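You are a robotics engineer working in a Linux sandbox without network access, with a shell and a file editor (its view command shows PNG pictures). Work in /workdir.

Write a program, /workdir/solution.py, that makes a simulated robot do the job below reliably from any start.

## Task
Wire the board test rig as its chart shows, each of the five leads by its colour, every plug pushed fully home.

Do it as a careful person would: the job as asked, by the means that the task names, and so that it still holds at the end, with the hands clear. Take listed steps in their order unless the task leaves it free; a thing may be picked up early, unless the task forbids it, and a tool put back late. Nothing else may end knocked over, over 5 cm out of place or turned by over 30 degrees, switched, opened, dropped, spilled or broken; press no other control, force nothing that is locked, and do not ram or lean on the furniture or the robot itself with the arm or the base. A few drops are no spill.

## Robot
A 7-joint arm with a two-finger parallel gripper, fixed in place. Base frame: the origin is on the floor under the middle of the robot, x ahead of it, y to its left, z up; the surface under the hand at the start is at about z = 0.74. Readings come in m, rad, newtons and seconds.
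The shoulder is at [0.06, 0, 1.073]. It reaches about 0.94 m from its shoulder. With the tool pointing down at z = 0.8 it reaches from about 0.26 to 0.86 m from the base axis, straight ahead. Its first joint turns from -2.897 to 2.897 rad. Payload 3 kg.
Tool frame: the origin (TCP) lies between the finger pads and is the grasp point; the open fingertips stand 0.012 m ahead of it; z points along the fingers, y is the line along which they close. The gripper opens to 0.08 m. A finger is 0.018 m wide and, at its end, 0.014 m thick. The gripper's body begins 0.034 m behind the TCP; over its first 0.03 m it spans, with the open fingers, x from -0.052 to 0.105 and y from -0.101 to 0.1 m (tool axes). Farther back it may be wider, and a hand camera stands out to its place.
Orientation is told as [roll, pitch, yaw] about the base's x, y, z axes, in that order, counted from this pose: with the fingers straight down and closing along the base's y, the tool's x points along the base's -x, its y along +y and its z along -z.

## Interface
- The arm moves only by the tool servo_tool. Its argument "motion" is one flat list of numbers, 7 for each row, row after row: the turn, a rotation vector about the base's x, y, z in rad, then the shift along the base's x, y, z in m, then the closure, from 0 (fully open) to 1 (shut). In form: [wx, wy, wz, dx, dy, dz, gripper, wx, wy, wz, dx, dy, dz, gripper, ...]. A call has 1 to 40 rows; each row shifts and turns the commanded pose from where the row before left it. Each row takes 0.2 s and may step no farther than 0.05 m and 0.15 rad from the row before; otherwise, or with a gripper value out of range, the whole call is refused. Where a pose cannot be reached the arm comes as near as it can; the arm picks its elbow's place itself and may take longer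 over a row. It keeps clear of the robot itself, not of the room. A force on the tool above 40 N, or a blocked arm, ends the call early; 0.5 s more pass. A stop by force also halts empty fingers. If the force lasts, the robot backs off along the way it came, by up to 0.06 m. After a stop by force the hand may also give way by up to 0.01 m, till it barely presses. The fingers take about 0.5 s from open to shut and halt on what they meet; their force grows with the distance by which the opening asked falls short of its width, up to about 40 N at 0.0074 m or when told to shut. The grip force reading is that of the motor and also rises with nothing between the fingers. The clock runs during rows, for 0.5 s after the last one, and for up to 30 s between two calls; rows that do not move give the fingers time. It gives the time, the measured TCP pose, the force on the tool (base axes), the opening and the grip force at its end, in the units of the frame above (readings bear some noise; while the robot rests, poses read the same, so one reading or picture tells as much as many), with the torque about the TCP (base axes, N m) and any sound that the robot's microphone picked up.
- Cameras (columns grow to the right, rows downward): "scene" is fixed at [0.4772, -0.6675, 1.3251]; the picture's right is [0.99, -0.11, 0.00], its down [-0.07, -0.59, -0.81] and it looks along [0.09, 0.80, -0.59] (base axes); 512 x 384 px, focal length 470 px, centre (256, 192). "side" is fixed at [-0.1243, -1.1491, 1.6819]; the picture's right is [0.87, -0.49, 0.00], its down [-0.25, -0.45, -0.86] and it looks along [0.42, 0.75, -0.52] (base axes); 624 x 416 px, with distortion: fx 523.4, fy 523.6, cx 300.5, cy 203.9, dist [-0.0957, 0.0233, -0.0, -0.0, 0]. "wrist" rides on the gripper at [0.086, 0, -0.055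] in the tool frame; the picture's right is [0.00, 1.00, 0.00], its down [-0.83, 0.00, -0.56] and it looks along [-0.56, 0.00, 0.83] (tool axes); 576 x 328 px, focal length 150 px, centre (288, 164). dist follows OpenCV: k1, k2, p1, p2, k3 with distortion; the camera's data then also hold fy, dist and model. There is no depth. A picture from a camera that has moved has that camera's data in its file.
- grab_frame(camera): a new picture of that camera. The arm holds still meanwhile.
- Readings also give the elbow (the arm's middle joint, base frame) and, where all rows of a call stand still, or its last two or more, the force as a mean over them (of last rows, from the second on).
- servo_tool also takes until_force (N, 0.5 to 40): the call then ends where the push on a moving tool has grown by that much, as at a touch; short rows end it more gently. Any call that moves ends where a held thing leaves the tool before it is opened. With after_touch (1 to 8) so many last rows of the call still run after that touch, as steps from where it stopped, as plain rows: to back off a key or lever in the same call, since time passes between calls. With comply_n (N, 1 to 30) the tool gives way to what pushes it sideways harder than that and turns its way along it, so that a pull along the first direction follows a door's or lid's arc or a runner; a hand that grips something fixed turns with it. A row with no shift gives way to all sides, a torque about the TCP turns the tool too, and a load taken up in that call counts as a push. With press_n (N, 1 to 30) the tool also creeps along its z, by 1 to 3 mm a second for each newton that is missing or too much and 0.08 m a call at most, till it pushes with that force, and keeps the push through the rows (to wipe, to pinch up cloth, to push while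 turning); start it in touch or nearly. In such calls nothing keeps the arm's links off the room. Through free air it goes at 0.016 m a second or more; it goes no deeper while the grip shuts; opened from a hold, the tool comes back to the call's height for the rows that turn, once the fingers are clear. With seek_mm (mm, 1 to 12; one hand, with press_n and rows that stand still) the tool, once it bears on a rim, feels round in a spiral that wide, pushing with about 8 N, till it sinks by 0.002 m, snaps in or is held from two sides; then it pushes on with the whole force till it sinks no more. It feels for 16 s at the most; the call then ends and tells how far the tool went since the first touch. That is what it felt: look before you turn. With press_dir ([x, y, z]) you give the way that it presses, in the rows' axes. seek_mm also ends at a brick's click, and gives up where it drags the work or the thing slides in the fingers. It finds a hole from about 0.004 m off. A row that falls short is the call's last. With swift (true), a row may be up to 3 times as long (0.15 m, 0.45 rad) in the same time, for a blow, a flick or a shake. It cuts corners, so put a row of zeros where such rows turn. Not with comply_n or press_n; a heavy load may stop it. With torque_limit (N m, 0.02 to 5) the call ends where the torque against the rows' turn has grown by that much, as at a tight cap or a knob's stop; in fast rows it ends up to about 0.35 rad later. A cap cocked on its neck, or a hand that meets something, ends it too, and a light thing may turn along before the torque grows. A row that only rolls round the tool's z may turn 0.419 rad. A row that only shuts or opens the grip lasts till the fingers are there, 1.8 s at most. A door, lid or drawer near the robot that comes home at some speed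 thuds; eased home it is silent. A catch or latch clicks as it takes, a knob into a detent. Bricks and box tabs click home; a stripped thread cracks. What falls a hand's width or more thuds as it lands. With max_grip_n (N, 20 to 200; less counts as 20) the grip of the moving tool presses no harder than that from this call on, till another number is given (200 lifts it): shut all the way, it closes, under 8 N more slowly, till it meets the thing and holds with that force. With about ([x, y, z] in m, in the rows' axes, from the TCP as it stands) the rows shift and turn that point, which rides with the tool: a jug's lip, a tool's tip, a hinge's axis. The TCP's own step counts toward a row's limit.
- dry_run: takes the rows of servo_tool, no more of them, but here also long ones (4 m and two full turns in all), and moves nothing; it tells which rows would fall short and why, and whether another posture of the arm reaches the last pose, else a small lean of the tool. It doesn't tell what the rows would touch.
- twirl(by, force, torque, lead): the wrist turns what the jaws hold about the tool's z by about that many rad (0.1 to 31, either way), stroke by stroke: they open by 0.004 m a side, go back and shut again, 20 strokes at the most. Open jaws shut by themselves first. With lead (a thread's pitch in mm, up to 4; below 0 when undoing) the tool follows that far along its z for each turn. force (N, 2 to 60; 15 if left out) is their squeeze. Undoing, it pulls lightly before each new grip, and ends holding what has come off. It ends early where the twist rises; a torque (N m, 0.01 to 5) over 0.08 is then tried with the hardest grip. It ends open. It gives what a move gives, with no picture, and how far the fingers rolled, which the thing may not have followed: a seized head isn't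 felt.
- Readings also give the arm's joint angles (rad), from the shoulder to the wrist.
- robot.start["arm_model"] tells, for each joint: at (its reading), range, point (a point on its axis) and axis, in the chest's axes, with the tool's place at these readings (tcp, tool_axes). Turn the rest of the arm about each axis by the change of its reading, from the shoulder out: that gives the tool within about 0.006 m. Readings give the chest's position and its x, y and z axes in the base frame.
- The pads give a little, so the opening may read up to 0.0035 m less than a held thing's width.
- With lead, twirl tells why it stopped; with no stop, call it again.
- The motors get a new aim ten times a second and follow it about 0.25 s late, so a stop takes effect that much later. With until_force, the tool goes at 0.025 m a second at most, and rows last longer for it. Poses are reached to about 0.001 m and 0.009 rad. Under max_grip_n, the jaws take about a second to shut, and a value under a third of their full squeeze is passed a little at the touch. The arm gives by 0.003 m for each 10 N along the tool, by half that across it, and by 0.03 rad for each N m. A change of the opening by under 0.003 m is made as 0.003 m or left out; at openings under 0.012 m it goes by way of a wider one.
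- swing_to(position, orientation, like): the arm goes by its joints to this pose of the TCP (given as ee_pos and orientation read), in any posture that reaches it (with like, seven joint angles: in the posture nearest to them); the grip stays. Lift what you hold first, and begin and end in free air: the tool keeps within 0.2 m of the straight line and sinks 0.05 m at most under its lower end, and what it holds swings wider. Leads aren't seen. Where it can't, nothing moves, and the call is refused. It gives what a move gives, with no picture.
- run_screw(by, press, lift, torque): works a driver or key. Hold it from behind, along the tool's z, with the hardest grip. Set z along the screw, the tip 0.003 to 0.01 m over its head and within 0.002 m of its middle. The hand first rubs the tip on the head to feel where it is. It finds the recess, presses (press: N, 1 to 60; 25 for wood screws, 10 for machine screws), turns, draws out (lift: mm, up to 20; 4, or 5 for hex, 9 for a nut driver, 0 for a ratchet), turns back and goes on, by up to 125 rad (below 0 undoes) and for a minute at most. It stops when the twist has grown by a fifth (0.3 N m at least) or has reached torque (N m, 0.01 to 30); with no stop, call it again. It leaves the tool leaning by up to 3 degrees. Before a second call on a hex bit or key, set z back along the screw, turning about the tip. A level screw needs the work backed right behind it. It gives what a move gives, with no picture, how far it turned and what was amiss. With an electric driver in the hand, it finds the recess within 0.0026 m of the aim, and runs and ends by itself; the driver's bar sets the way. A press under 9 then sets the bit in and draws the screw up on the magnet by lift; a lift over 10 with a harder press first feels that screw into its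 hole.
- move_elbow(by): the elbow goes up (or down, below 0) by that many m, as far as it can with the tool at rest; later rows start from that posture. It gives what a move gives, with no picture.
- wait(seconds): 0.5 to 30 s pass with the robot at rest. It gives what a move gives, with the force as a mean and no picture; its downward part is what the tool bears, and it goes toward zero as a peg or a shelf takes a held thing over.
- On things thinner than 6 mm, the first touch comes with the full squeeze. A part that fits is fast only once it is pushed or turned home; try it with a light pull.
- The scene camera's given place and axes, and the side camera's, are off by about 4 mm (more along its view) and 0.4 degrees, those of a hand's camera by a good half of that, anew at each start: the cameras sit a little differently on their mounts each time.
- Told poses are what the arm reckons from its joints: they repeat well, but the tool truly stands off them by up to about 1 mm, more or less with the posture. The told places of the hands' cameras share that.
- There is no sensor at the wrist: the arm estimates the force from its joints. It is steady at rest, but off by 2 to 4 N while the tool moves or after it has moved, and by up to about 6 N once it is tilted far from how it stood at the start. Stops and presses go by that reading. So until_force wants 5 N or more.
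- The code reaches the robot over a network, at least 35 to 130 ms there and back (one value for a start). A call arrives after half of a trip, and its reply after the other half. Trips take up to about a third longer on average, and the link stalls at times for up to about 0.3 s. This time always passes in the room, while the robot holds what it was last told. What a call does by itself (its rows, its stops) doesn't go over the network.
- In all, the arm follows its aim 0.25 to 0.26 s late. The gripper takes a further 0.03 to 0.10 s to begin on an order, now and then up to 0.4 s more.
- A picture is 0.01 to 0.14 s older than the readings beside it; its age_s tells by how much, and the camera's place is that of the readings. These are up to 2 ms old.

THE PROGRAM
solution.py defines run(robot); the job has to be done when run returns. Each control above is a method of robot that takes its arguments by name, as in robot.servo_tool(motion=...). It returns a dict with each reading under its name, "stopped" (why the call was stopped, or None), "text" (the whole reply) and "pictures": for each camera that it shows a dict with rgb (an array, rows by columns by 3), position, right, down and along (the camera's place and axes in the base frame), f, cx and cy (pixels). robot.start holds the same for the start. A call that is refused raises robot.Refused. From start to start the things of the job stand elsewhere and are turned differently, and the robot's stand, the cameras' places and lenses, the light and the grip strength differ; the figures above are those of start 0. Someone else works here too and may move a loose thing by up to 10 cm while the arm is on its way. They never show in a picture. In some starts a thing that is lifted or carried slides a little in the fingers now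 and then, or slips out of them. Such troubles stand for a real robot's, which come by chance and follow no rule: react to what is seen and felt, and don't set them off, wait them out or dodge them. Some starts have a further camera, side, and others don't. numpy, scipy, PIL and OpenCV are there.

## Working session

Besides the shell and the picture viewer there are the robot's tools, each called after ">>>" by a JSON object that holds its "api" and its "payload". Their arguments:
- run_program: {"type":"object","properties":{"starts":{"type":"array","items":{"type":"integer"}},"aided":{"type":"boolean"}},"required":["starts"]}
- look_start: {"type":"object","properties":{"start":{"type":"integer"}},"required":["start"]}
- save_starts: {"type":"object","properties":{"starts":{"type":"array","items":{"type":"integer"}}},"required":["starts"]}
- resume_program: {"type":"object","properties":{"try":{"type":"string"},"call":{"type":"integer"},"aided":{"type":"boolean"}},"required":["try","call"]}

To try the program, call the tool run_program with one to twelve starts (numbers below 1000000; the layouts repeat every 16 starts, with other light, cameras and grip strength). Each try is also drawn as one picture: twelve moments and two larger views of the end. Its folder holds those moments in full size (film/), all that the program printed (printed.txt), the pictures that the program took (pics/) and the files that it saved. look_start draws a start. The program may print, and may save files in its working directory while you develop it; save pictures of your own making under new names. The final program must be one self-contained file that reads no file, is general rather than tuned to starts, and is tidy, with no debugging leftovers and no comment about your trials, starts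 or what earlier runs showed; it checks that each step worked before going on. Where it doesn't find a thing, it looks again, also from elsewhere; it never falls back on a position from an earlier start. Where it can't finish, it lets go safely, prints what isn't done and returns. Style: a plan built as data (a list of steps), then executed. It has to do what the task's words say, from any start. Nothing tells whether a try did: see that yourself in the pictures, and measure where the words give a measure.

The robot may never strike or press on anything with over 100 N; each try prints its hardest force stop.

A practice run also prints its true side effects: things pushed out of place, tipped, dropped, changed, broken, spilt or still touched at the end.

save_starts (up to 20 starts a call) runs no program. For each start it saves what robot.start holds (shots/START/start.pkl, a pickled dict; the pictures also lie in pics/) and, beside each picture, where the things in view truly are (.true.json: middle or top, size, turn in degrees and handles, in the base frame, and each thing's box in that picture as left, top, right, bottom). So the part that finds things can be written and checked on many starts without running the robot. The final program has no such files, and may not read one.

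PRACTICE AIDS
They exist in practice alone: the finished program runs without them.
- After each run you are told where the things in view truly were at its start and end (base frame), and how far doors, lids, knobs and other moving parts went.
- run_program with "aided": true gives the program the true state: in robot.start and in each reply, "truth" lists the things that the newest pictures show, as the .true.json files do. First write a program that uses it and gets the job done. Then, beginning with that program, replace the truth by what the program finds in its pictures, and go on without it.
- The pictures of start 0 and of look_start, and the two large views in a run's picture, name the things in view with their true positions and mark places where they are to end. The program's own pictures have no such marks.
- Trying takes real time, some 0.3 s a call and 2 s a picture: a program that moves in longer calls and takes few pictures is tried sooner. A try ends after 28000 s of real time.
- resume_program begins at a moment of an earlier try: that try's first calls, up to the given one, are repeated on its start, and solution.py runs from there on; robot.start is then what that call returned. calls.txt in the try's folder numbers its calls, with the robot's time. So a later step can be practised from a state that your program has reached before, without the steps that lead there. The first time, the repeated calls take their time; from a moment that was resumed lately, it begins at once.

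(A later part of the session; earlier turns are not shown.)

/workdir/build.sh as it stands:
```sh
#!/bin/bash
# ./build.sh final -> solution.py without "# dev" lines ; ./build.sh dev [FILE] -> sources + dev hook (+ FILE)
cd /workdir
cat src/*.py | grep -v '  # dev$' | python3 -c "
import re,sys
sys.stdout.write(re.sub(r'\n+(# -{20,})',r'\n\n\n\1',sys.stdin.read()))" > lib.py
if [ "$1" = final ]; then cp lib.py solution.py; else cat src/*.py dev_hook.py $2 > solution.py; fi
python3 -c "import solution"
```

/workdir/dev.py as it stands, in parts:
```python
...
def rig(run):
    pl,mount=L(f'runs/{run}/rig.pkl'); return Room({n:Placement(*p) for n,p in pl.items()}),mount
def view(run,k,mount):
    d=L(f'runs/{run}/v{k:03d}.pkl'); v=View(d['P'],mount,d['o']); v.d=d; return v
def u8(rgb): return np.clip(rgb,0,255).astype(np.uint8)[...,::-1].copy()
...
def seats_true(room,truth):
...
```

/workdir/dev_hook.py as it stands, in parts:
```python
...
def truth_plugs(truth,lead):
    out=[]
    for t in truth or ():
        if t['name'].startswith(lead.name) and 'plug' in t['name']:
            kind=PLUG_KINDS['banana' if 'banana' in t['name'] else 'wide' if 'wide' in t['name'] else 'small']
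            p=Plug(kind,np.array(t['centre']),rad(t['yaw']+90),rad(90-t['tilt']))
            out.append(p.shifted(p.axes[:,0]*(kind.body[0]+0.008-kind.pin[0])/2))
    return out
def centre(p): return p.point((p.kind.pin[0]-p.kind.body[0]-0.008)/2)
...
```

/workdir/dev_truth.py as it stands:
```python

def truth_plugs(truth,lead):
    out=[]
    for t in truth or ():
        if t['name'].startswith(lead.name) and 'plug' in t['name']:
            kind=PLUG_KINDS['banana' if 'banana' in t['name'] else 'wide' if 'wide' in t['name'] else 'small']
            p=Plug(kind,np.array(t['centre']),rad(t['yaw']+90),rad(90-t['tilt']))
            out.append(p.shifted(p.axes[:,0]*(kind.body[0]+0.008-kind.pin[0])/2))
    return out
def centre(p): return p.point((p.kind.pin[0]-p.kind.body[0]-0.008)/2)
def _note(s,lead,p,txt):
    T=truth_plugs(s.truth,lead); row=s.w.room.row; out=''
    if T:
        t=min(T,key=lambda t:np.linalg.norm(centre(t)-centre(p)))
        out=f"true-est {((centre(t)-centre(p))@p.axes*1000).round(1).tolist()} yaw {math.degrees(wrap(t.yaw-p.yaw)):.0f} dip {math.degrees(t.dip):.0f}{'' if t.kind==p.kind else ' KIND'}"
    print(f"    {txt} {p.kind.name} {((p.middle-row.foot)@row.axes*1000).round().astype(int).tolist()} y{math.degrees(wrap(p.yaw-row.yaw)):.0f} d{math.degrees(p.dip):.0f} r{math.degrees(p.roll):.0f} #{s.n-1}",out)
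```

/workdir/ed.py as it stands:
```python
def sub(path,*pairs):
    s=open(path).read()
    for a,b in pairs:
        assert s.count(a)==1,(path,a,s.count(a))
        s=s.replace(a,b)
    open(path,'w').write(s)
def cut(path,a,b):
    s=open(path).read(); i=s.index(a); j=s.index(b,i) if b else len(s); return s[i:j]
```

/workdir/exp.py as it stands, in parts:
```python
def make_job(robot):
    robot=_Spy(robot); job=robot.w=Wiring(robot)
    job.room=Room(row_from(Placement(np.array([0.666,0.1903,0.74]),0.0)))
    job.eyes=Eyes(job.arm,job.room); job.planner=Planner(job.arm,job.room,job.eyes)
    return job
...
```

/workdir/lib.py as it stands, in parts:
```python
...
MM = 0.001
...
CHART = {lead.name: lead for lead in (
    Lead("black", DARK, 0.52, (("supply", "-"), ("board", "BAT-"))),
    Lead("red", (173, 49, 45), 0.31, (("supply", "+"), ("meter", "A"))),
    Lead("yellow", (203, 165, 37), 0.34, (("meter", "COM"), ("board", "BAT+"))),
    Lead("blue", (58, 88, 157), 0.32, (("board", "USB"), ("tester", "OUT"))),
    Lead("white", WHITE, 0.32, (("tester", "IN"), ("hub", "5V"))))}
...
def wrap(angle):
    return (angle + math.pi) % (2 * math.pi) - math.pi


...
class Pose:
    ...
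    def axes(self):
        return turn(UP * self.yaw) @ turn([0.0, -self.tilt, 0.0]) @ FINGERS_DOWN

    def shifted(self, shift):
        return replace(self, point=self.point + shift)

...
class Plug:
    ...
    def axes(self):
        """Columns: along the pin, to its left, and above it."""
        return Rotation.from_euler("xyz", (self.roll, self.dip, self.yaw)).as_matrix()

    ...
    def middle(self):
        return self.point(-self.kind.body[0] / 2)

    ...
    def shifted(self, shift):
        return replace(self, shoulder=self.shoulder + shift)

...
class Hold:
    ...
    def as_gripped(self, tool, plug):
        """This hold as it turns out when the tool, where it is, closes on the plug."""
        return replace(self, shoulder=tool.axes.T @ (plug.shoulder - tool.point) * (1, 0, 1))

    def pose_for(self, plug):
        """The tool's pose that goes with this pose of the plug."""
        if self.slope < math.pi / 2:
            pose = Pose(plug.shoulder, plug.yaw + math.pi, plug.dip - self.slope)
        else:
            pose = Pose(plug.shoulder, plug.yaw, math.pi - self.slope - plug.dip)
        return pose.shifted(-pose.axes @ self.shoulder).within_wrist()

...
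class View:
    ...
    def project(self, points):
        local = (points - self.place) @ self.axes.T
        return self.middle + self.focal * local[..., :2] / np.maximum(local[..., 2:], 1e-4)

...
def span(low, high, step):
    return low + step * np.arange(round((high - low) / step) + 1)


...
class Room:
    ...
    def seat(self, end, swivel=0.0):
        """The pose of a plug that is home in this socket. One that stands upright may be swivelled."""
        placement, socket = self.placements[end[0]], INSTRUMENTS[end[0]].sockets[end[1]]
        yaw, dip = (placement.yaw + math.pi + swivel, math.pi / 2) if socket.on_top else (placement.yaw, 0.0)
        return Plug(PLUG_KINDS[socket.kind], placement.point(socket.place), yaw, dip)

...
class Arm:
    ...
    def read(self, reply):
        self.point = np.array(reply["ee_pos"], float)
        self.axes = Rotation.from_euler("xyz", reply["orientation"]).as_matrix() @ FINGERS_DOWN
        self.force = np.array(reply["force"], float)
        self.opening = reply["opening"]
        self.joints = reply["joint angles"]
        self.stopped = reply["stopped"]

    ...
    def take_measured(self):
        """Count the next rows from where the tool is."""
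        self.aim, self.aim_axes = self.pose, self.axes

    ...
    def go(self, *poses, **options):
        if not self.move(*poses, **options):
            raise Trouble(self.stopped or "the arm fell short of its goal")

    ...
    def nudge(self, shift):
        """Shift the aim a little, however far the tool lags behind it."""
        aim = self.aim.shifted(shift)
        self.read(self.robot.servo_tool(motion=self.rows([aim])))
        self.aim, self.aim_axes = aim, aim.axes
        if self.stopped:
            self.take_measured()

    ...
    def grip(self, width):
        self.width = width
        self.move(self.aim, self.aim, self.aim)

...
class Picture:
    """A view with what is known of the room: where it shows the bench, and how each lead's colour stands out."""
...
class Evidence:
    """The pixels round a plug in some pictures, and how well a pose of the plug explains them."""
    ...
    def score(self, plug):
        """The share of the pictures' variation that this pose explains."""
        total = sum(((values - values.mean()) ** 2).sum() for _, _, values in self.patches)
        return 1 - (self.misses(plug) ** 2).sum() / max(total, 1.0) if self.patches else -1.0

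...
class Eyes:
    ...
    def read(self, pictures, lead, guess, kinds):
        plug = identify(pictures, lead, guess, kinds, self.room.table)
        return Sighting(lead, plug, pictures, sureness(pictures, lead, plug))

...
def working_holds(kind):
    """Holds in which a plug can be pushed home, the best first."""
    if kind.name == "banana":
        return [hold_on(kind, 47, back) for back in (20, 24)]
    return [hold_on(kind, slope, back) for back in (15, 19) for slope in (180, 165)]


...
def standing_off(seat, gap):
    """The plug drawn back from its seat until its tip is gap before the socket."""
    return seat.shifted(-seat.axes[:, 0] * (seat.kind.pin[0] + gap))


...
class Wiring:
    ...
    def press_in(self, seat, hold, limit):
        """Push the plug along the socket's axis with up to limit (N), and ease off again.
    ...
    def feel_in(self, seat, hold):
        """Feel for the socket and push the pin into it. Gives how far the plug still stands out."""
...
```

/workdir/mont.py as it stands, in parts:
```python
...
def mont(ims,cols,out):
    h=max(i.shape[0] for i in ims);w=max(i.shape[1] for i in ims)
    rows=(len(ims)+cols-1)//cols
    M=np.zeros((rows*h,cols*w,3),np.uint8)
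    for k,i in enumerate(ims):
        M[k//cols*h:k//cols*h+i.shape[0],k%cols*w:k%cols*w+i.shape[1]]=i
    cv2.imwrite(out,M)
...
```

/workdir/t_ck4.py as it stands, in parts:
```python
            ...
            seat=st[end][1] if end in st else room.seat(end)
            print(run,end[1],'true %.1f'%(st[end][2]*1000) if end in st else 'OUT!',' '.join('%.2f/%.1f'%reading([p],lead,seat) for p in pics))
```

```bash
cd /workdir && python3 - <<'E'
import glob,re,collections
rows=[]
for f in sorted(glob.glob('runs/0[23]*/printed.txt')):
    if f.split('/')[1]<'024': continue
    L=open(f).read().split('\n')
    for i,l in enumerate(L):
        if 'in hand' in l and 'banana' in l:
            P=[]
            for k in L[i+1:]:
                if k.strip().startswith('push'): P.append([tuple(map(float,x.strip('!').split(':'))) for x in k.split('|')[0].split()[1:]])
                else: break
            for j,p in enumerate(P):
                hard=[s for s,fo in p if fo>9]
                if hard and 7<hard[0]<=11.5: rows.append((f.split('/')[1],l.split()[3],j,len(P),' '.join(f'{s}:{fo:.0f}' for s,fo in p)))
                if p[-1][0]<7.5: break
for r in rows: print(*r)
E
```

```text
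024_start48 COM 0 3 14.3:1 11.7:-1 10.3:4 9.0:10 6.7:11 6.7:18 6.6:23
024_start51 BAT+ 15 18 14.5:1 13.1:5 11.3:8 10.3:13 9.1:17 8.8:21
024_start56 COM 0 3 13.4:2 11.3:2 9.7:6 8.4:10 5.8:12 5.6:19 5.3:20 4.8:22
025_start64 BAT- 15 18 14.1:2 12.9:5 10.7:7 9.9:12 9.0:17 8.8:21
025_start64 BAT- 7 18 14.2:-1 12.6:2 10.9:4 10.6:7 10.5:7 10.0:11 8.3:13 8.2:13 7.9:18 7.8:22
025_start64 BAT- 13 18 14.0:0 12.3:1 11.1:5 10.9:6 10.5:9 10.1:13 10.1:13 8.8:16 8.7:21 8.7:21
025_start64 BAT- 14 18 14.3:-1 13.3:4 11.0:4 10.3:8 10.3:10 10.1:13 9.9:17 9.9:17 9.2:20 9.1:21
025_start64 BAT- 15 18 13.9:0 12.1:2 11.3:8 10.4:12 10.3:12 10.0:16 9.0:21 9.0:20 9.0:21 9.0:21 9.0:21 8.9:22
025_start73 + 0 18 14.1:1 11.5:4 11.5:9 11.4:16 11.3:20 11.3:22
025_start73 + 1 18 14.5:1 11.7:0 11.5:8 11.3:14 11.2:21 11.2:23
025_start73 + 2 18 14.5:-1 11.6:0 11.4:9 11.3:14 11.2:22
025_start73 + 3 18 14.3:-1 11.5:0 11.3:8 11.2:13 11.1:20 11.0:25
025_start73 + 4 18 14.3:-0 11.7:1 11.4:9 11.3:14 11.2:21
025_start73 + 5 18 14.5:-0 11.7:2 11.5:9 11.3:14 11.2:22
025_start73 + 6 18 14.3:0 11.5:-0 11.3:6 11.1:15 11.1:21 11.1:21
025_start73 + 8 18 14.1:3 11.7:2 11.5:11 11.3:17 11.2:22
025_start73 + 9 18 14.1:-0 11.7:0 11.5:7 11.3:14 11.3:21 11.3:23
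025_start73 + 10 18 15.0:-2 11.7:-2 11.4:6 11.3:12 11.2:19 11.1:23
025_start73 + 11 18 14.5:-1 11.6:0 11.4:8 11.3:15 11.2:21
025_start73 + 12 18 14.2:1 11.6:1 11.1:9 11.3:14 11.2:21
025_start73 + 14 18 14.5:1 11.5:2 11.3:10 11.3:15 11.2:23
025_start73 + 15 18 13.9:0 11.3:2 11.3:9 11.3:15 11.3:23
025_start73 + 16 18 13.4:1 11.5:2 11.3:10 11.1:17 11.1:20 11.0:24
025_start73 + 17 18 14.1:0 11.3:2 11.2:9 11.1:14 11.0:22
027_start70 + 0 18 14.8:3 13.3:4 10.8:8 8.8:9 8.5:15 8.1:21
027_start70 + 1 18 14.3:2 12.3:6 11.3:11 8.9:12 8.5:19 8.4:20 8.1:24
027_start70 + 3 18 14.2:2 12.3:4 11.5:8 9.0:9 8.7:17 8.2:23
027_start70 + 5 18 15.1:3 13.5:4 10.9:6 8.4:7 8.1:14 8.0:21
027_start70 + 6 18 15.4:4 12.1:5 10.9:10 8.7:11 8.2:18 8.2:22
027_start89 COM 0 3 13.9:1 11.5:0 10.4:6 9.1:10 8.3:15 7.4:19 7.3:21 7.2:23
027_start89 BAT- 1 4 14.2:0 13.6:3 13.6:3 11.5:5 9.7:6 9.7:7 7.3:9 7.2:11 7.2:10 7.0:16 6.8:20 6.8:20 6.8:20 6.8:20 6.8:20 6.8:23
028_start90 COM 0 3 14.3:0 11.3:1 8.9:2 8.9:9 8.9:15 8.8:21 8.8:21 8.8:23
031_start106 COM 5 7 13.9:-1 11.8:0 11.7:6 11.4:11 10.9:15 10.5:19 10.1:20 9.7:22
031_start106 COM 6 7 14.9:0 11.5:2 10.0:5 9.7:9 8.6:14 8.1:18 5.7:15 5.6:19 5.6:23
035_start108 - 0 4 14.6:0 13.4:6 11.5:6 8.7:7 7.8:11 6.4:16 6.2:21 6.1:23
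035_start120 COM 0 3 14.2:1 11.5:2 10.7:6 9.3:11 7.1:13 7.0:20 6.7:22
035_start122 COM 0 4 13.3:0 11.6:2 11.3:7 10.8:10 10.1:16 9.6:18 9.3:21 9.0:22
035_start122 COM 1 4 14.5:1 11.3:0 10.7:5 10.5:8 9.8:13 9.4:17 8.9:20 8.3:22
035_start122 COM 2 4 14.6:0 11.7:1 11.6:6 11.2:11 10.8:16 10.5:19 9.9:21
035_start122 COM 3 4 14.0:0 11.0:0 9.8:5 9.5:9 9.0:12 8.5:17 8.0:20 7.1:20 6.6:21 6.4:20 5.7:21
035_start124 COM 0 3 14.2:-0 12.0:2 10.8:6 7.6:5 7.6:12 7.1:18 6.7:20 6.6:21 6.3:23
036_start121 A 0 3 14.3:1 11.6:1 9.8:6 8.3:10 6.1:12 6.1:18 5.9:20 5.6:22
036_start127 COM 1 4 14.0:1 12.3:5 10.2:7 7.2:6 7.1:14 6.7:20 6.5:23
036_start140 + 0 2 14.7:3 12.6:4 9.7:4 7.3:10 6.3:15 2.3:10 1.5:15 1.5:22
036_start140 COM 3 5 14.4:1 12.3:4 10.2:6 7.1:6 7.1:13 7.0:19 6.7:21
037_start133 COM 0 3 14.3:0 13.3:4 10.3:5 9.7:10 9.0:12 7.8:14 7.0:20 7.0:20 6.8:22
037_start139 BAT+ 1 4 14.6:-1 12.7:3 10.5:4 7.2:6 7.2:10 7.2:15 6.7:18 6.1:22
038_start132 COM 0 3 13.9:2 11.1:4 9.9:8 8.9:10 6.5:11 6.5:16 6.1:21
038_start141 BAT+ 1 4 13.9:1 12.9:4 10.9:5 7.3:4 7.3:10 6.8:15 5.9:18 5.5:20 5.3:21 5.0:23
038_start142 BAT- 0 6 13.7:1 11.5:1 10.2:5 10.1:10 10.1:15 10.0:20 10.0:20 9.9:21
038_start142 BAT- 1 6 13.7:2 11.7:2 9.7:5 9.7:10 9.7:15 9.6:18 9.5:21
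038_start142 BAT- 2 6 14.0:1 11.0:0 9.6:2 9.4:6 9.3:11 9.2:16 8.6:19 8.5:21 8.4:23
038_start142 BAT- 3 6 13.8:-0 11.5:1 9.1:2 9.0:8 8.8:13 8.7:17 8.6:20 8.3:22
038_start142 BAT- 4 6 13.6:1 11.4:0 9.0:2 8.7:9 8.6:14 8.5:17 8.3:20 8.0:22
038_start142 BAT- 5 6 14.2:1 10.9:-1 8.5:1 8.3:5 8.2:11 8.1:16 7.6:18 7.3:22
038_start145 BAT- 7 12 14.5:0 13.0:3 12.0:4 11.0:9 10.1:13 8.7:16 8.5:20 8.3:22
038_start145 BAT- 8 12 14.1:1 12.7:4 10.9:5 10.1:9 7.9:10 7.5:15 7.5:19 7.5:22
038_start145 BAT- 9 12 14.0:0 11.8:3 10.4:6 7.9:6 7.8:12 7.8:16 7.4:20 6.8:22
038_start155 - 1 5 14.2:1 12.3:4 10.4:8 7.5:9 7.4:15 7.1:24
```

```bash
cd /workdir && cat show.py; python3 - <<'E'
from dev import *
run='038_start142'; room,mount=rig(run)
ims=[]
for k in (586,587,588,236,237,238):
    v=view(run,k,mount); c=v.project(room.seat(('supply','-')).middle[None])[0].astype(int)
    im=u8(v.d['P']['rgb']); im=cv2.copyMakeBorder(im,60,60,60,60,cv2.BORDER_CONSTANT); c+=60
    c=np.clip(c,50,[im.shape[1]-50,im.shape[0]-50])
    ims.append(cv2.resize(im[c[1]-45:c[1]+45,c[0]-45:c[0]+45],None,fx=4.5,fy=4.5,interpolation=cv2.INTER_CUBIC))
cv2.imwrite('v/m.png',np.vstack([np.hstack(ims[:3]),np.hstack(ims[3:])]))
E
```

```text
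import sys,glob
from tools import *
# show.py RUN list | show.py RUN scale cols n1 n2 ...
run=sys.argv[1]
if sys.argv[2]=='list':
    last=None
    for f in sorted(glob.glob(f'runs/{run}/v*.pkl')):
        d=L(f)
        if d['tag']!=last: print(f[-7:-4],d['tag'],round(d['t']),end=' | ')
        last=d['tag']
else:
    sc=float(sys.argv[2]); ims=[]
    for k in sys.argv[4:]:
        im=bgr(f'runs/{run}/v{int(k):03d}.pkl')
        if sc>1: 
            w=int(288/sc);h=int(150/sc); im=im[max(0,150-h):150+h,288-w:288+w]; im=up(im,sc)
        else: im=im[:290].copy()
        cv2.putText(im,k,(3,18),0,0.6,(0,255,0),2); ims.append(im)
    mont(ims,int(sys.argv[3]),'v/m.png')
```

View /workdir/v/m.png

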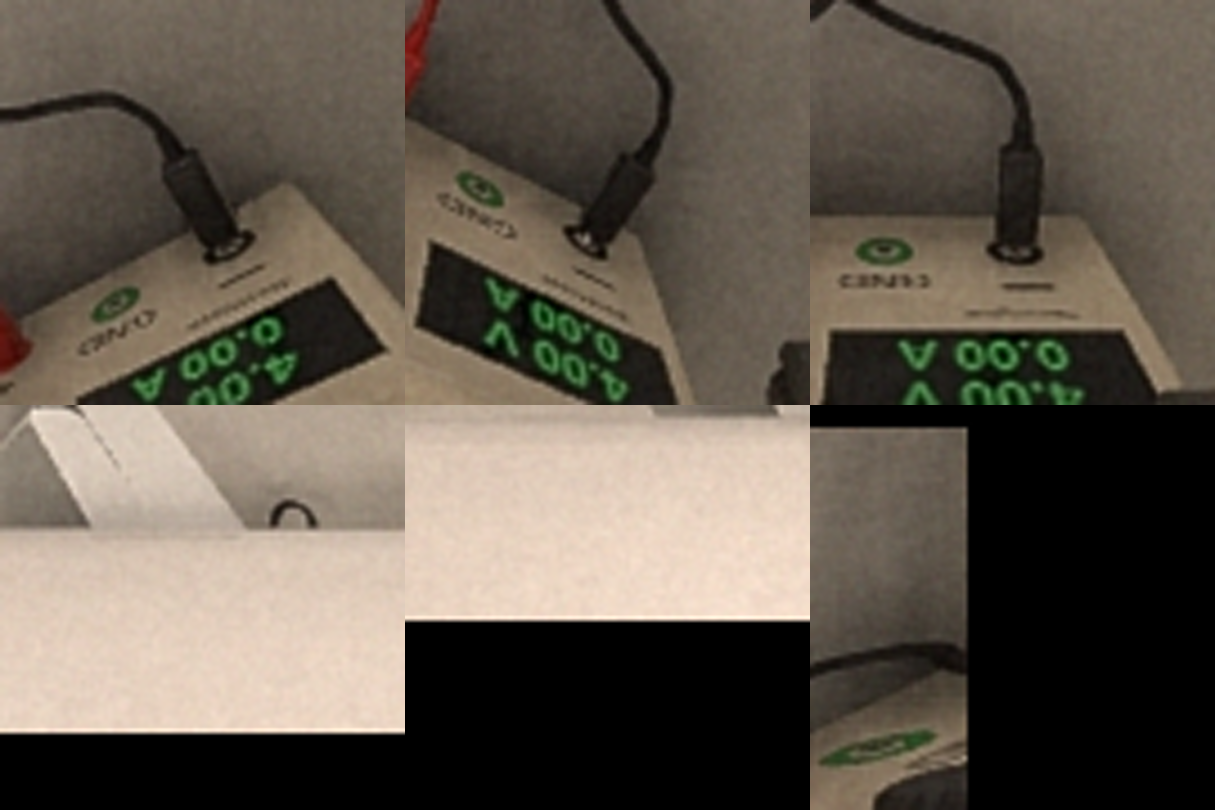

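```bash
cd /workdir && cat mkres.py; cat exp.py | head -60; grep -n "grab_frame" runs/038_start142/calls.txt | awk 'NR==232||NR==479' ; grep -n "" runs/038_start142/calls.txt | sed -n '1,3p' | cut -c1-200; sed -n '/^class Hold/,/^def /p' src/b_geom.py src/c_*.py | head -70
```

```text
# mkres.py RUN : prints code that rebuilds a Wiring with that run's rig (for resume_program experiments)
import sys
from tools import *
pl,mount=L(f'runs/{sys.argv[1]}/rig.pkl')
print("def make_job(robot):\n    robot=_Spy(robot); job=robot.w=Wiring(robot)")
print("    job.room=Room({"+", ".join(f"{n!r}:Placement(np.array({p[0].tolist()}),{float(p[1])})" for n,p in pl.items())+"})")
print(f"    job.arm.mount=np.array({mount.tolist()})")
print("    job.eyes=Eyes(job.arm,job.room); job.planner=Planner(job.arm,job.room,job.eyes)")
print("    _pk.dump(({n:(p.foot,p.yaw) for n,p in job.room.placements.items()},job.arm.mount),open('rig.pkl','wb'))")
print("    return job")
def make_job(robot):
    robot=_Spy(robot); job=robot.w=Wiring(robot)
    job.room=Room(row_from(Placement(np.array([0.666,0.1903,0.74]),0.0)))
    job.eyes=Eyes(job.arm,job.room); job.planner=Planner(job.arm,job.room,job.eyes)
    return job
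def run(robot):
    job=make_job(robot); arm=job.arm; arm.width=arm.opening
    bo=job.back_off
    def b():
        bo(); print('back',arm.point,round(math.degrees(arm.aim.yaw)),round(math.degrees(arm.aim.tilt)),arm.joints)
    job.back_off=b
    job.stand_clear()
    print(arm.aim,arm.joints,arm.stopped)
    print('\n.'+' '*2500+'.')
1516:1516 1810.9 s grab_frame
3188:3188 3819.9 s grab_frame
1:1 1.6 s servo_tool
2:2 2.3 s servo_tool
3:3 2.4 s grab_frame
class Hold:
    """How a plug sits in the fingers: its shoulder in the tool's axes, and its pin's slope from the tool's x to z."""
    shoulder: np.ndarray
    slope: float

    @classmethod
    def of(cls, slope, back, above):
        """The hold whose grasp point lies back from the plug's shoulder and above its axis."""
        along = np.array([math.cos(slope), 0.0, math.sin(slope)])
        down = np.array([-along[2], 0.0, along[0]]) * math.copysign(1.0, along[0])
        return cls(along * back + down * above, slope)

    def as_gripped(self, tool, plug):
        """This hold as it turns out when the tool, where it is, closes on the plug."""
        return replace(self, shoulder=tool.axes.T @ (plug.shoulder - tool.point) * (1, 0, 1))

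    def pose_for(self, plug):
        """The tool's pose that goes with this pose of the plug."""
        if self.slope < math.pi / 2:
            pose = Pose(plug.shoulder, plug.yaw + math.pi, plug.dip - self.slope)
        else:
            pose = Pose(plug.shoulder, plug.yaw, math.pi - self.slope - plug.dip)
        return pose.shifted(-pose.axes @ self.shoulder).within_wrist()

    def plug_at(self, pose, kind):
        """The plug's pose that goes with this pose of the tool."""
        shoulder = pose.point + pose.axes @ self.shoulder
        if self.slope < math.pi / 2:
            return Plug(kind, shoulder, pose.yaw + math.pi, pose.tilt + self.slope)
        return Plug(kind, shoulder, pose.yaw, math.pi - self.slope - pose.tilt)


CAMERA_PLACE = np.array([0.086, 0.0, -0.055])
CAMERA_SLANT = rad(34.2)
CAMERA_AXES = np.array([[0.0, 1.0, 0.0], [-math.cos(CAMERA_SLANT), 0.0, -math.sin(CAMERA_SLANT)],
                        [-math.sin(CAMERA_SLANT), 0.0, math.cos(CAMERA_SLANT)]])


def looking_at(target, yaw, slant, distance):
```

```bash
cd /workdir && python3 - <<'E'
import glob,re,collections
C=collections.defaultdict(collections.Counter)
for f in sorted(glob.glob('runs/0[23]*/printed.txt')):
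    if f.split('/')[1]<'025': continue
    inst=None
    for l in open(f):
        if l.startswith('inspect'): inst=l.split()[1]
        m=re.match(r'\s+look (\w+) n(\d) (\S+) out (\S+)',l)
        if m and m[2]=='2': C[inst,m[1]][float(m[4]) if float(m[3])>0.5 else -9]+=1
for k,v in sorted(C.items(),key=str): print(k,sorted(v.items()))
E
```

```text
('board', 'black') [(-3.0, 1), (-2.0, 1), (-1.0, 11), (-0.5, 15), (0.0, 7), (0.5, 5), (1.0, 1), (3.0, 1)]
('board', 'blue') [(-9, 1), (0.0, 4), (0.5, 22), (1.0, 50), (1.5, 6)]
('board', 'yellow') [(-9, 1), (-2.5, 1), (-2.0, 3), (-1.5, 3), (-1.0, 9), (-0.5, 28), (0.0, 25), (0.5, 9), (1.0, 3)]
('hub', 'white') [(0.0, 9), (0.5, 21), (1.0, 33), (1.5, 18), (2.0, 1)]
('meter', 'red') [(-9, 1), (-2.0, 2), (-1.0, 11), (-0.5, 39), (0.0, 22), (0.5, 2), (1.0, 1), (1.5, 2)]
('meter', 'yellow') [(-2.5, 1), (-2.0, 1), (-1.5, 6), (-1.0, 13), (-0.5, 10), (0.0, 17), (0.5, 14), (1.0, 11), (1.5, 2), (2.0, 2), (2.5, 3), (3.0, 1)]
('supply', 'black') [(-9, 1), (-2.5, 1), (-2.0, 3), (-1.5, 2), (-1.0, 20), (-0.5, 36), (0.0, 13), (0.5, 2), (1.0, 1), (3.0, 2), (4.5, 1), (5.0, 1)]
('supply', 'red') [(-9, 1), (-1.5, 6), (-1.0, 18), (-0.5, 32), (0.0, 20), (0.5, 2), (1.0, 3)]
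('tester', 'blue') [(0.5, 18), (1.0, 54), (1.5, 10)]
('tester', 'white') [(0.0, 11), (0.5, 41), (1.0, 23), (1.5, 4), (2.0, 2), (2.5, 1)]
```

```bash
cd /workdir && python3 mkres.py 038_start142 > exp.py && cat >> exp.py <<'E'
def report(job,txt,seat):
    d=job.arm.robot.grab_frame(camera='wrist')
    T=truth_plugs(d['truth'],CHART['black'])
    t=min(T,key=lambda t:np.linalg.norm(centre(t)-centre(seat)))
    print(txt,'true',((centre(t)-centre(seat))@seat.axes*1000).round(1),'yaw %.1f dip %.1f'%(math.degrees(wrap(t.yaw-seat.yaw)),math.degrees(t.dip)),'F',(job.arm.force@seat.axes).round(1),'tool',((job.arm.point-seat.shoulder)@seat.axes*1000).round(1),job.arm.opening)
def run(robot):
    job=make_job(robot); arm=job.arm; arm.width=0.0
    end=('supply','-'); seat=job.room.seat(end); lead=CHART['black']
    hold=working_holds(seat.kind)[0].as_gripped(arm,standing_off(seat,0.03))
    print(hold,arm.joints)
    report(job,'start',seat)
    short=job.feel_in(seat,hold); report(job,'in',seat)
    along=seat.axes[:,0]
    for k in range(2):
        plug=seat.shifted(-along*max(short,0))
        arm.grip(seat.width+0.005); report(job,'open',seat)
        arm.go(arm.aim.shifted(along * ((hold.pose_for(plug).point - arm.point) @ along - 0.003)), step=0.005)
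        arm.grip(0.0); report(job,'shut',seat)
        gripped=hold.as_gripped(arm,plug)
        if k==0:
            short=job.press_in(seat,gripped,26); report(job,'pushed',seat)
    for i in range(7): arm.nudge(along*0.0015)
    report(job,'loaded',seat)
    for d in ((0,1,0),(0,-2,0),(0,1,0),(0,0,1),(0,0,-2),(0,0,1),(0,2,0),(0,-4,0),(0,2,0),(0,0,2),(0,0,-4),(0,0,2)):
        arm.nudge(seat.axes@np.array(d)*MM); report(job,str(d),seat)
    print('\n.'+' '*2500+'.')
E
./build.sh dev exp.py
```

```text
(no output)
```

>>> {"api": "resume_program", "payload": {"try": "038_start142", "call": 1516, "aided": true}}

```text
start 142: the program crashed; ended at 1817 s after 2 calls; force stops 2, the hardest at 57 N; side effects: rig black lead b is still touched; rig black lead is still touched; picture: runs/039_start142/film.png
truly, at the start (base frame, m): red test lead middle [0.239, 0.538, 0.743]; red banana plug middle [0.321, 0.481, 0.746], turned -112.0 degrees; red banana plug middle [0.337, 0.52, 0.746], turned -112.0 degrees; yellow test lead middle [0.499, 0.29, 0.743]; yellow banana plug middle [0.395, 0.279, 0.746], turned 85.0 degrees; yellow banana plug middle [0.399, 0.32, 0.746], turned 85.0 degrees; black test lead middle [0.382, 0.531, 0.742]; black banana plug middle [0.491, 0.422, 0.746], turned -110.0 degrees; black banana plug middle [0.506, 0.462, 0.746], turned -110.0 degrees; white usb lead middle [0.643, 0.198, 0.742]; white wide usb plug middle [0.548, 0.216, 0.744], turned 68.0 degrees; white small usb plug middle [0.559, 0.239, 0.744], turned 78.0 degrees; blue usb lead middle [0.732, 0.232, 0.742]; blue wide usb plug middle [0.651, 0.293, 0.744], turned 41.0 degrees; blue small usb plug middle [0.683, 0.321, 0.744], turned 41.0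 degrees
truly, at the end (base frame, m): red test lead middle [0.391, 0.59, 0.781]; red banana plug middle [0.376, 0.662, 0.766], turned -46.0 degrees; red banana plug middle [0.434, 0.602, 0.787], turned 138.0 degrees; yellow test lead middle [0.52, 0.581, 0.813]; yellow banana plug middle [0.455, 0.582, 0.787], turned -91.0 degrees; yellow banana plug middle [0.539, 0.509, 0.779], turned 139.0 degrees; black test lead middle [0.347, 0.629, 0.774]; black banana plug middle [0.536, 0.564, 0.805], turned -61.0 degrees; black banana plug middle [0.292, 0.69, 0.776], turned -3.0 degrees; white usb lead middle [0.681, 0.232, 0.747]; white wide usb plug middle [0.748, 0.274, 0.754], turned -45.0 degrees; white small usb plug middle [0.692, 0.329, 0.753], turned -45.0 degrees; blue usb lead middle [0.565, 0.325, 0.747]; blue wide usb plug middle [0.662, 0.36, 0.753], turned -45.0 degrees; blue small usb plug middle [0.583, 0.425, 0.753], turned -45.0 degrees
Hold(shoulder=array([ 0.0064, -0.    ,  0.0226]), slope=0.8203047484373349) [1.087, 0.85, 0.183, 1.686, -1.997, 0.452, -0.916]
start true [-43.8  -0.6   2.1] yaw 0.0 dip 2.0 F [-0.8 -1.7 -0.1] tool [-65.    0.   10.6] 0.0113
    [stop] 1816.6 stopped in row 18: the force on the tool passed its limit at [4.3, -2.2, -2.0] [0.2905, 0.6791, 0.7841]
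Traceback (most recent call last):
  File "solution.py", line 1971, in run
    short=job.feel_in(seat,hold); report(job,'in',seat)
  File "solution.py", line 1654, in feel_in
    self.arm.settle(hold.pose_for(standing_off(trial, 0.003)))
    ~~~~~~~~~~~~~~~^^^^^^^^^^^^^^^^^^^^^^^^^^^^^^^^^^^^^^^^^^^
  File "solution.py", line 676, in settle
    self.go(goal, step=0.008, swing=0.05)
    ~~~~~~~^^^^^^^^^^^^^^^^^^^^^^^^^^^^^^
  File "solution.py", line 672, in go
    raise Trouble(self.stopped or "the arm fell short of its goal")
<run_path>.Trouble: stopped in row 18: the force on the tool passed its limit at 57 N (the readings are from after the stop); the commanded pose is now the measured one
```

```bash
cd /workdir; cut -c1-200 runs/039_start142/printed.txt
```

```text
Hold(shoulder=array([ 0.0064, -0.    ,  0.0226]), slope=0.8203047484373349) [1.087, 0.85, 0.183, 1.686, -1.997, 0.452, -0.916]
start true [-43.8  -0.6   2.1] yaw 0.0 dip 2.0 F [-0.8 -1.7 -0.1] tool [-65.    0.   10.6] 0.0113
    [stop] 1816.6 stopped in row 18: the force on the tool passed its limit at [4.3, -2.2, -2.0] [0.2905, 0.6791, 0.7841]
Traceback (most recent call last):
  File "solution.py", line 1971, in run
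    short=job.feel_in(seat,hold); report(job,'in',seat)
  File "solution.py", line 1654, in feel_in
    self.arm.settle(hold.pose_for(standing_off(trial, 0.003)))
    ~~~~~~~~~~~~~~~^^^^^^^^^^^^^^^^^^^^^^^^^^^^^^^^^^^^^^^^^^^
  File "solution.py", line 676, in settle
    self.go(goal, step=0.008, swing=0.05)
    ~~~~~~~^^^^^^^^^^^^^^^^^^^^^^^^^^^^^^
  File "solution.py", line 672, in go
    raise Trouble(self.stopped or "the arm fell short of its goal")
<run_path>.Trouble: stopped in row 18: the force on the tool passed its limit at 57 N (the readings are from after the stop); the commanded pose is now the measured one
```

```bash
cd /workdir && python3 - <<'E'
from ed import sub
sub('exp.py',("    print(hold,arm.joints)\n","    arm.aim=hold.pose_for(seat); arm.take_measured(); print(hold,arm.joints,arm.aim)\n"))
E
./build.sh dev exp.py
```

```text
(no output)
```

>>> {"api": "resume_program", "payload": {"try": "038_start142", "call": 1516, "aided": true}}

```text
start 142: the program ran to its end; ended at 1851 s after 65 calls; force stops 0; side effects: rig black lead b is still touched; rig black lead is still touched; picture: runs/040_start142/film.png
truly, at the start (base frame, m): red test lead middle [0.239, 0.538, 0.743]; red banana plug middle [0.321, 0.481, 0.746], turned -112.0 degrees; red banana plug middle [0.337, 0.52, 0.746], turned -112.0 degrees; yellow test lead middle [0.499, 0.29, 0.743]; yellow banana plug middle [0.395, 0.279, 0.746], turned 85.0 degrees; yellow banana plug middle [0.399, 0.32, 0.746], turned 85.0 degrees; black test lead middle [0.382, 0.531, 0.742]; black banana plug middle [0.491, 0.422, 0.746], turned -110.0 degrees; black banana plug middle [0.506, 0.462, 0.746], turned -110.0 degrees; white usb lead middle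 [0.643, 0.198, 0.742]; white wide usb plug middle [0.548, 0.216, 0.744], turned 68.0 degrees; white small usb plug middle [0.559, 0.239, 0.744], turned 78.0 degrees; blue usb lead middle [0.732, 0.232, 0.742]; blue wide usb plug middle [0.651, 0.293, 0.744], turned 41.0 degrees; blue small usb plug middle [0.683, 0.321, 0.744], turned 41.0 degrees
truly, at the end (base frame, m): red test lead middle [0.393, 0.592, 0.779]; red banana plug middle [0.376, 0.662, 0.766], turned -45.0 degrees; red banana plug middle [0.434, 0.602, 0.787], turned 138.0 degrees; yellow test lead middle [0.518, 0.581, 0.809]; yellow banana plug middle [0.455, 0.582, 0.787], turned -91.0 degrees; yellow banana plug middle [0.539, 0.509, 0.779], turned 140.0 degrees; black test lead middle [0.352, 0.648, 0.77]; black banana plug middle [0.534, 0.566, 0.802], turned -62.0 degrees; black banana plug middle [0.321, 0.714, 0.766], turned -46.0 degrees; white usb lead middle [0.681, 0.232, 0.747]; white wide usb plug middle [0.748, 0.274, 0.754], turned -45.0 degrees; white small usb plug middle [0.692, 0.329, 0.753], turned -45.0 degrees; blue usb lead middle [0.565, 0.325, 0.747]; blue wide usb plug middle [0.662, 0.36, 0.753], turned -45.0 degrees; blue small usb plug middle [0.583, 0.425, 0.753], turned -45.0 degrees
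                                                                                                                                                                                                                                                                                                                                                                                                                                                                                                                                                                                                                                                                                                                                                                                                                                                                                                                                                                                                                                                                                                                                                                                                                                                                                                                                                                                                                                                                                                                                                                                                                                                                                                                                                                                                                                                                                                                                                                                                                                                                                                                                                                                                                                                                                                                                                                                                                                                                                                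                                                                                                  .
```

```bash
cd /workdir && cut -c1-200 runs/040_start142/printed.txt; python3 show.py 040_start142 2.5 3 1 2 4 6 7 12
```

```text
Hold(shoulder=array([ 0.0064, -0.    ,  0.0225]), slope=0.8203047484373349) [1.087, 0.85, 0.183, 1.686, -1.997, 0.452, -0.916] Pose(point=array([0.2834, 0.6773, 0.7765]), yaw=3.9263786858268728, tilt=
start true [-43.8  -0.6   2.1] yaw 0.0 dip 2.0 F [-0.8 -1.7 -0.1] tool [-64.9   0.1  10.6] 0.0113
    push 13.5:2 12.0:3 9.3:7 6.4:6 5.7:11 4.6:17 4.1:21 3.2:23 | side [-0.1 -1.5] [-8.  2.]
in true [-2.8 -0.5  1.1] yaw 0.0 dip 2.0 F [-3.3 -4.  -0.8] tool [-24.2  -0.3   9. ] 0.0113
open true [-4.2 -0.5  1.1] yaw -1.0 dip 2.0 F [-1.4 -4.  -0.9] tool [-24.5  -0.3  10. ] 0.0162
shut true [-4.2 -0.5  1.1] yaw 0.0 dip 1.0 F [-0.9 -2.1  2.6] tool [-26.6   0.    9.8] 0.0113
    push 3.3:5 2.5:14 0.7:14 -1.3:16 -1.3:24 -1.5:28 | side [ 0.4 -0.2] [-8.  5.]
pushed true [ 0.1 -0.5  0.1] yaw -1.0 dip 1.0 F [-2.7 -4.8 -0.1] tool [-22.5   0.3   9.6] 0.0113
open true [-1.3 -0.5  1.1] yaw 0.0 dip 2.0 F [-1.2 -3.2 -0.4] tool [-22.    0.9  10.3] 0.016
shut true [-2.1  0.2  0.1] yaw -1.0 dip 1.0 F [-1.8 -0.4  0.3] tool [-24.3   0.2   9.7] 0.0113
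loaded true [-0.6  0.2  0.1] yaw -1.0 dip 1.0 F [-17.8  -5.8   3.8] tool [-19.6   0.5   9.1] 0.0114
(0, 1, 0) true [-0.6  0.2  0.1] yaw -1.0 dip 1.0 F [-17.7  -7.8   2.4] tool [-19.4   0.6   9.2] 0.0114
(0, -2, 0) true [-0.6  0.2  0.1] yaw -1.0 dip 1.0 F [-15.3  -4.    1.6] tool [-19.2   0.4   9.3] 0.0113
(0, 1, 0) true [-0.6  0.2  0.1] yaw -1.0 dip 1.0 F [-15.7  -5.9   2.3] tool [-19.1   0.5   9.3] 0.0113
(0, 0, 1) true [-0.6  0.2  0.1] yaw -1.0 dip 1.0 F [-16.   -6.5   2. ] tool [-19.1   0.5   9.3] 0.0113
(0, 0, -2) true [-0.6  0.2  0.1] yaw -1.0 dip 1.0 F [-16.7  -6.9   3.7] tool [-19.1   0.5   9.3] 0.0113
(0, 0, 1) true [-0.6  0.2  0.1] yaw -1.0 dip 1.0 F [-17.2  -7.2   4. ] tool [-19.1   0.5   9.3] 0.0113
(0, 2, 0) true [-0.6  0.2  0.1] yaw -1.0 dip 1.0 F [-17.8  -8.1   1.9] tool [-19.1   0.5   9.4] 0.0113
(0, -4, 0) true [-0.6  0.2  0.1] yaw 0.0 dip 1.0 F [-13.9  -2.1   0.1] tool [-19.2   0.1   9.6] 0.0113
(0, 2, 0) true [-0.6  0.2  0.1] yaw -1.0 dip 1.0 F [-16.   -5.5   0.8] tool [-19.2   0.2   9.6] 0.0113
(0, 0, 2) true [-0.6  0.2  1.1] yaw -1.0 dip 2.0 F [-15.5  -5.3  -1. ] tool [-19.2   0.2   9.6] 0.0113
(0, 0, -4) true [-0.6  0.2  0.1] yaw -1.0 dip 1.0 F [-17.3  -6.2   4.2] tool [-19.2   0.2   9.4] 0.0113
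(0, 0, 2) true [-1.3 -0.5  0.1] yaw -1.0 dip 1.0 F [-17.   -5.8   2.4] tool [-19.1   0.3   9.5] 0.0113

.                                                                                                                                                                                                       
```

View /workdir/v/m.png

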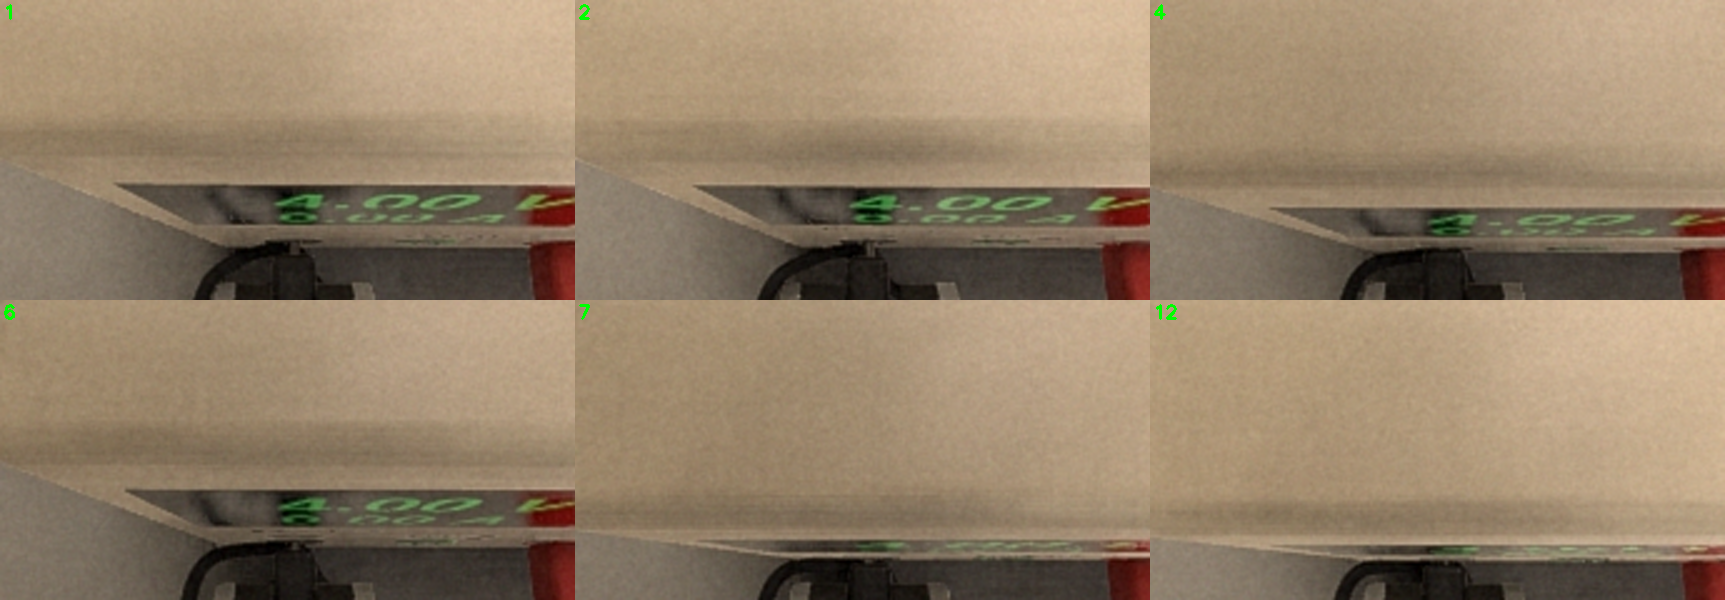

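```bash
cd /workdir && cat > t_fa.py <<'E'
from dev import *
import re
ims=[]
for f in sorted(glob.glob('runs/0[23]*/printed.txt')):
    run=f.split('/')[1]
    if run<'025' or run[:3] in('039','040'): continue
    txt=open(f).read()
    if not re.search(r'look (yellow|red|black) n\d \S+ out (1\.5|[2-9])',txt): continue
    room,mount=rig(run); last=None; G=[]
    for g in sorted(glob.glob(f'runs/{run}/v*.pkl')):
        t=L(g)['tag']
        if t.startswith('check'):
            if t!=last: G.append((t.split()[1],[]))
            G[-1][1].append(int(g[-7:-4]))
        last=t
    for inst,ks in G:
        if inst not in('meter','supply','board'): continue
        V=[view(run,k,mount) for k in ks]
        if inst=='board': V=V[2:] 
        if not V or not V[0].d['truth']: continue
        S={}
        for v in V: S.update(seats_true(room,v.d['truth']))
        for end,(lead,seat,out) in S.items():
            if end[0]!=inst or seat.kind.name!='banana': continue
            P=[Picture(v,room) for v in V[:3]]
            res=[]
            for p in P:
                o=-seat.axes[:,0]; e=Evidence([p],lead,seat.shifted(o*0.011),0.01,0.012,anywhere=True)
                res.append(max((e.score(seat.shifted(o*by)),by) for by in span(-0.003,0.012,0.0005)))
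            if max(res)[1]>0.0012 or out>0.0012:
                print(run,end,ks,'true %.1f'%(out*1000),[(round(a,2),round(b*1000,1)) for a,b in res],flush=True)
                for v in V[:2]:
                    c=v.project(seat.middle[None])[0].astype(int)+60
                    im=cv2.copyMakeBorder(u8(v.d['P']['rgb']),60,60,60,60,cv2.BORDER_CONSTANT)
                    im=cv2.resize(im[c[1]-30:c[1]+30,c[0]-30:c[0]+30],None,fx=4,fy=4,interpolation=cv2.INTER_CUBIC)
                    cv2.putText(im,run+end[1],(3,14),0,0.5,(0,255,0),1); ims.append(im)
mont(ims,6,'v/m.png')
E
python3 t_fa.py 2>&1 | tail -30
```

```text
025_start64 ('board', 'BAT-') [181, 182, 183, 184, 185] true -0.6 [(np.float64(0.33), np.float64(-1.0)), (np.float64(0.53), np.float64(3.0)), (np.float64(0.52), np.float64(-0.5))]
025_start73 ('meter', 'A') [221, 222] true 1.8 [(np.float64(0.63), np.float64(4.0)), (np.float64(0.75), np.float64(-1.0))]
025_start73 ('meter', 'A') [330, 331] true 1.8 [(np.float64(0.54), np.float64(1.0)), (np.float64(0.74), np.float64(0.0))]
025_start73 ('meter', 'A') [342, 343] true 1.8 [(np.float64(0.58), np.float64(1.0)), (np.float64(0.73), np.float64(-0.5))]
025_start73 ('meter', 'A') [394, 395] true 1.8 [(np.float64(0.51), np.float64(3.5)), (np.float64(0.75), np.float64(1.0))]
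025_start73 ('meter', 'A') [406, 407] true 1.8 [(np.float64(0.47), np.float64(3.0)), (np.float64(0.75), np.float64(1.5))]
025_start79 ('meter', 'COM') [247, 248] true -0.7 [(np.float64(0.91), np.float64(-1.5)), (np.float64(0.93), np.float64(1.5))]
026_start73 ('meter', 'A') [8, 9] true 1.8 [(np.float64(0.49), np.float64(3.5)), (np.float64(0.74), np.float64(1.0))]
027_start70 ('supply', '-') [218, 219, 220] true 0.2 [(np.float64(0.5), np.float64(1.5)), (np.float64(0.69), np.float64(3.0)), (np.float64(0.72), np.float64(3.0))]
027_start75 ('supply', '-') [202, 203, 204] true -0.0 [(np.float64(0.53), np.float64(3.0)), (np.float64(0.62), np.float64(5.0)), (np.float64(0.41), np.float64(4.0))]
027_start75 ('supply', '-') [299, 300, 301] true 6.4 [(np.float64(0.64), np.float64(4.5)), (np.float64(0.48), np.float64(5.0)), (np.float64(0.58), np.float64(5.0))]
035_start116 ('meter', 'COM') [144, 145, 146] true -1.1 [(np.float64(0.67), np.float64(0.5)), (np.float64(0.61), np.float64(0.0)), (np.float64(0.72), np.float64(3.0))]
035_start122 ('meter', 'COM') [171, 172, 173] true -0.7 [(np.float64(0.79), np.float64(2.5)), (np.float64(0.72), np.float64(2.5)), (np.float64(0.8), np.float64(1.5))]
035_start122 ('meter', 'COM') [193, 194, 195] true -0.7 [(np.float64(0.74), np.float64(2.5)), (np.float64(0.7), np.float64(2.5)), (np.float64(0.79), np.float64(1.5))]
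035_start124 ('meter', 'COM') [280, 281] true -0.2 [(np.float64(0.91), np.float64(-1.0)), (np.float64(0.92), np.float64(1.5))]
038_start132 ('meter', 'COM') [165, 166, 167] true -0.6 [(np.float64(0.68), np.float64(1.0)), (np.float64(0.64), np.float64(0.5)), (np.float64(0.73), np.float64(4.0))]
038_start142 ('supply', '-') [586, 587, 588] true 3.5 [(np.float64(0.59), np.float64(2.5)), (np.float64(0.68), np.float64(3.0)), (np.float64(0.68), np.float64(2.0))]
```

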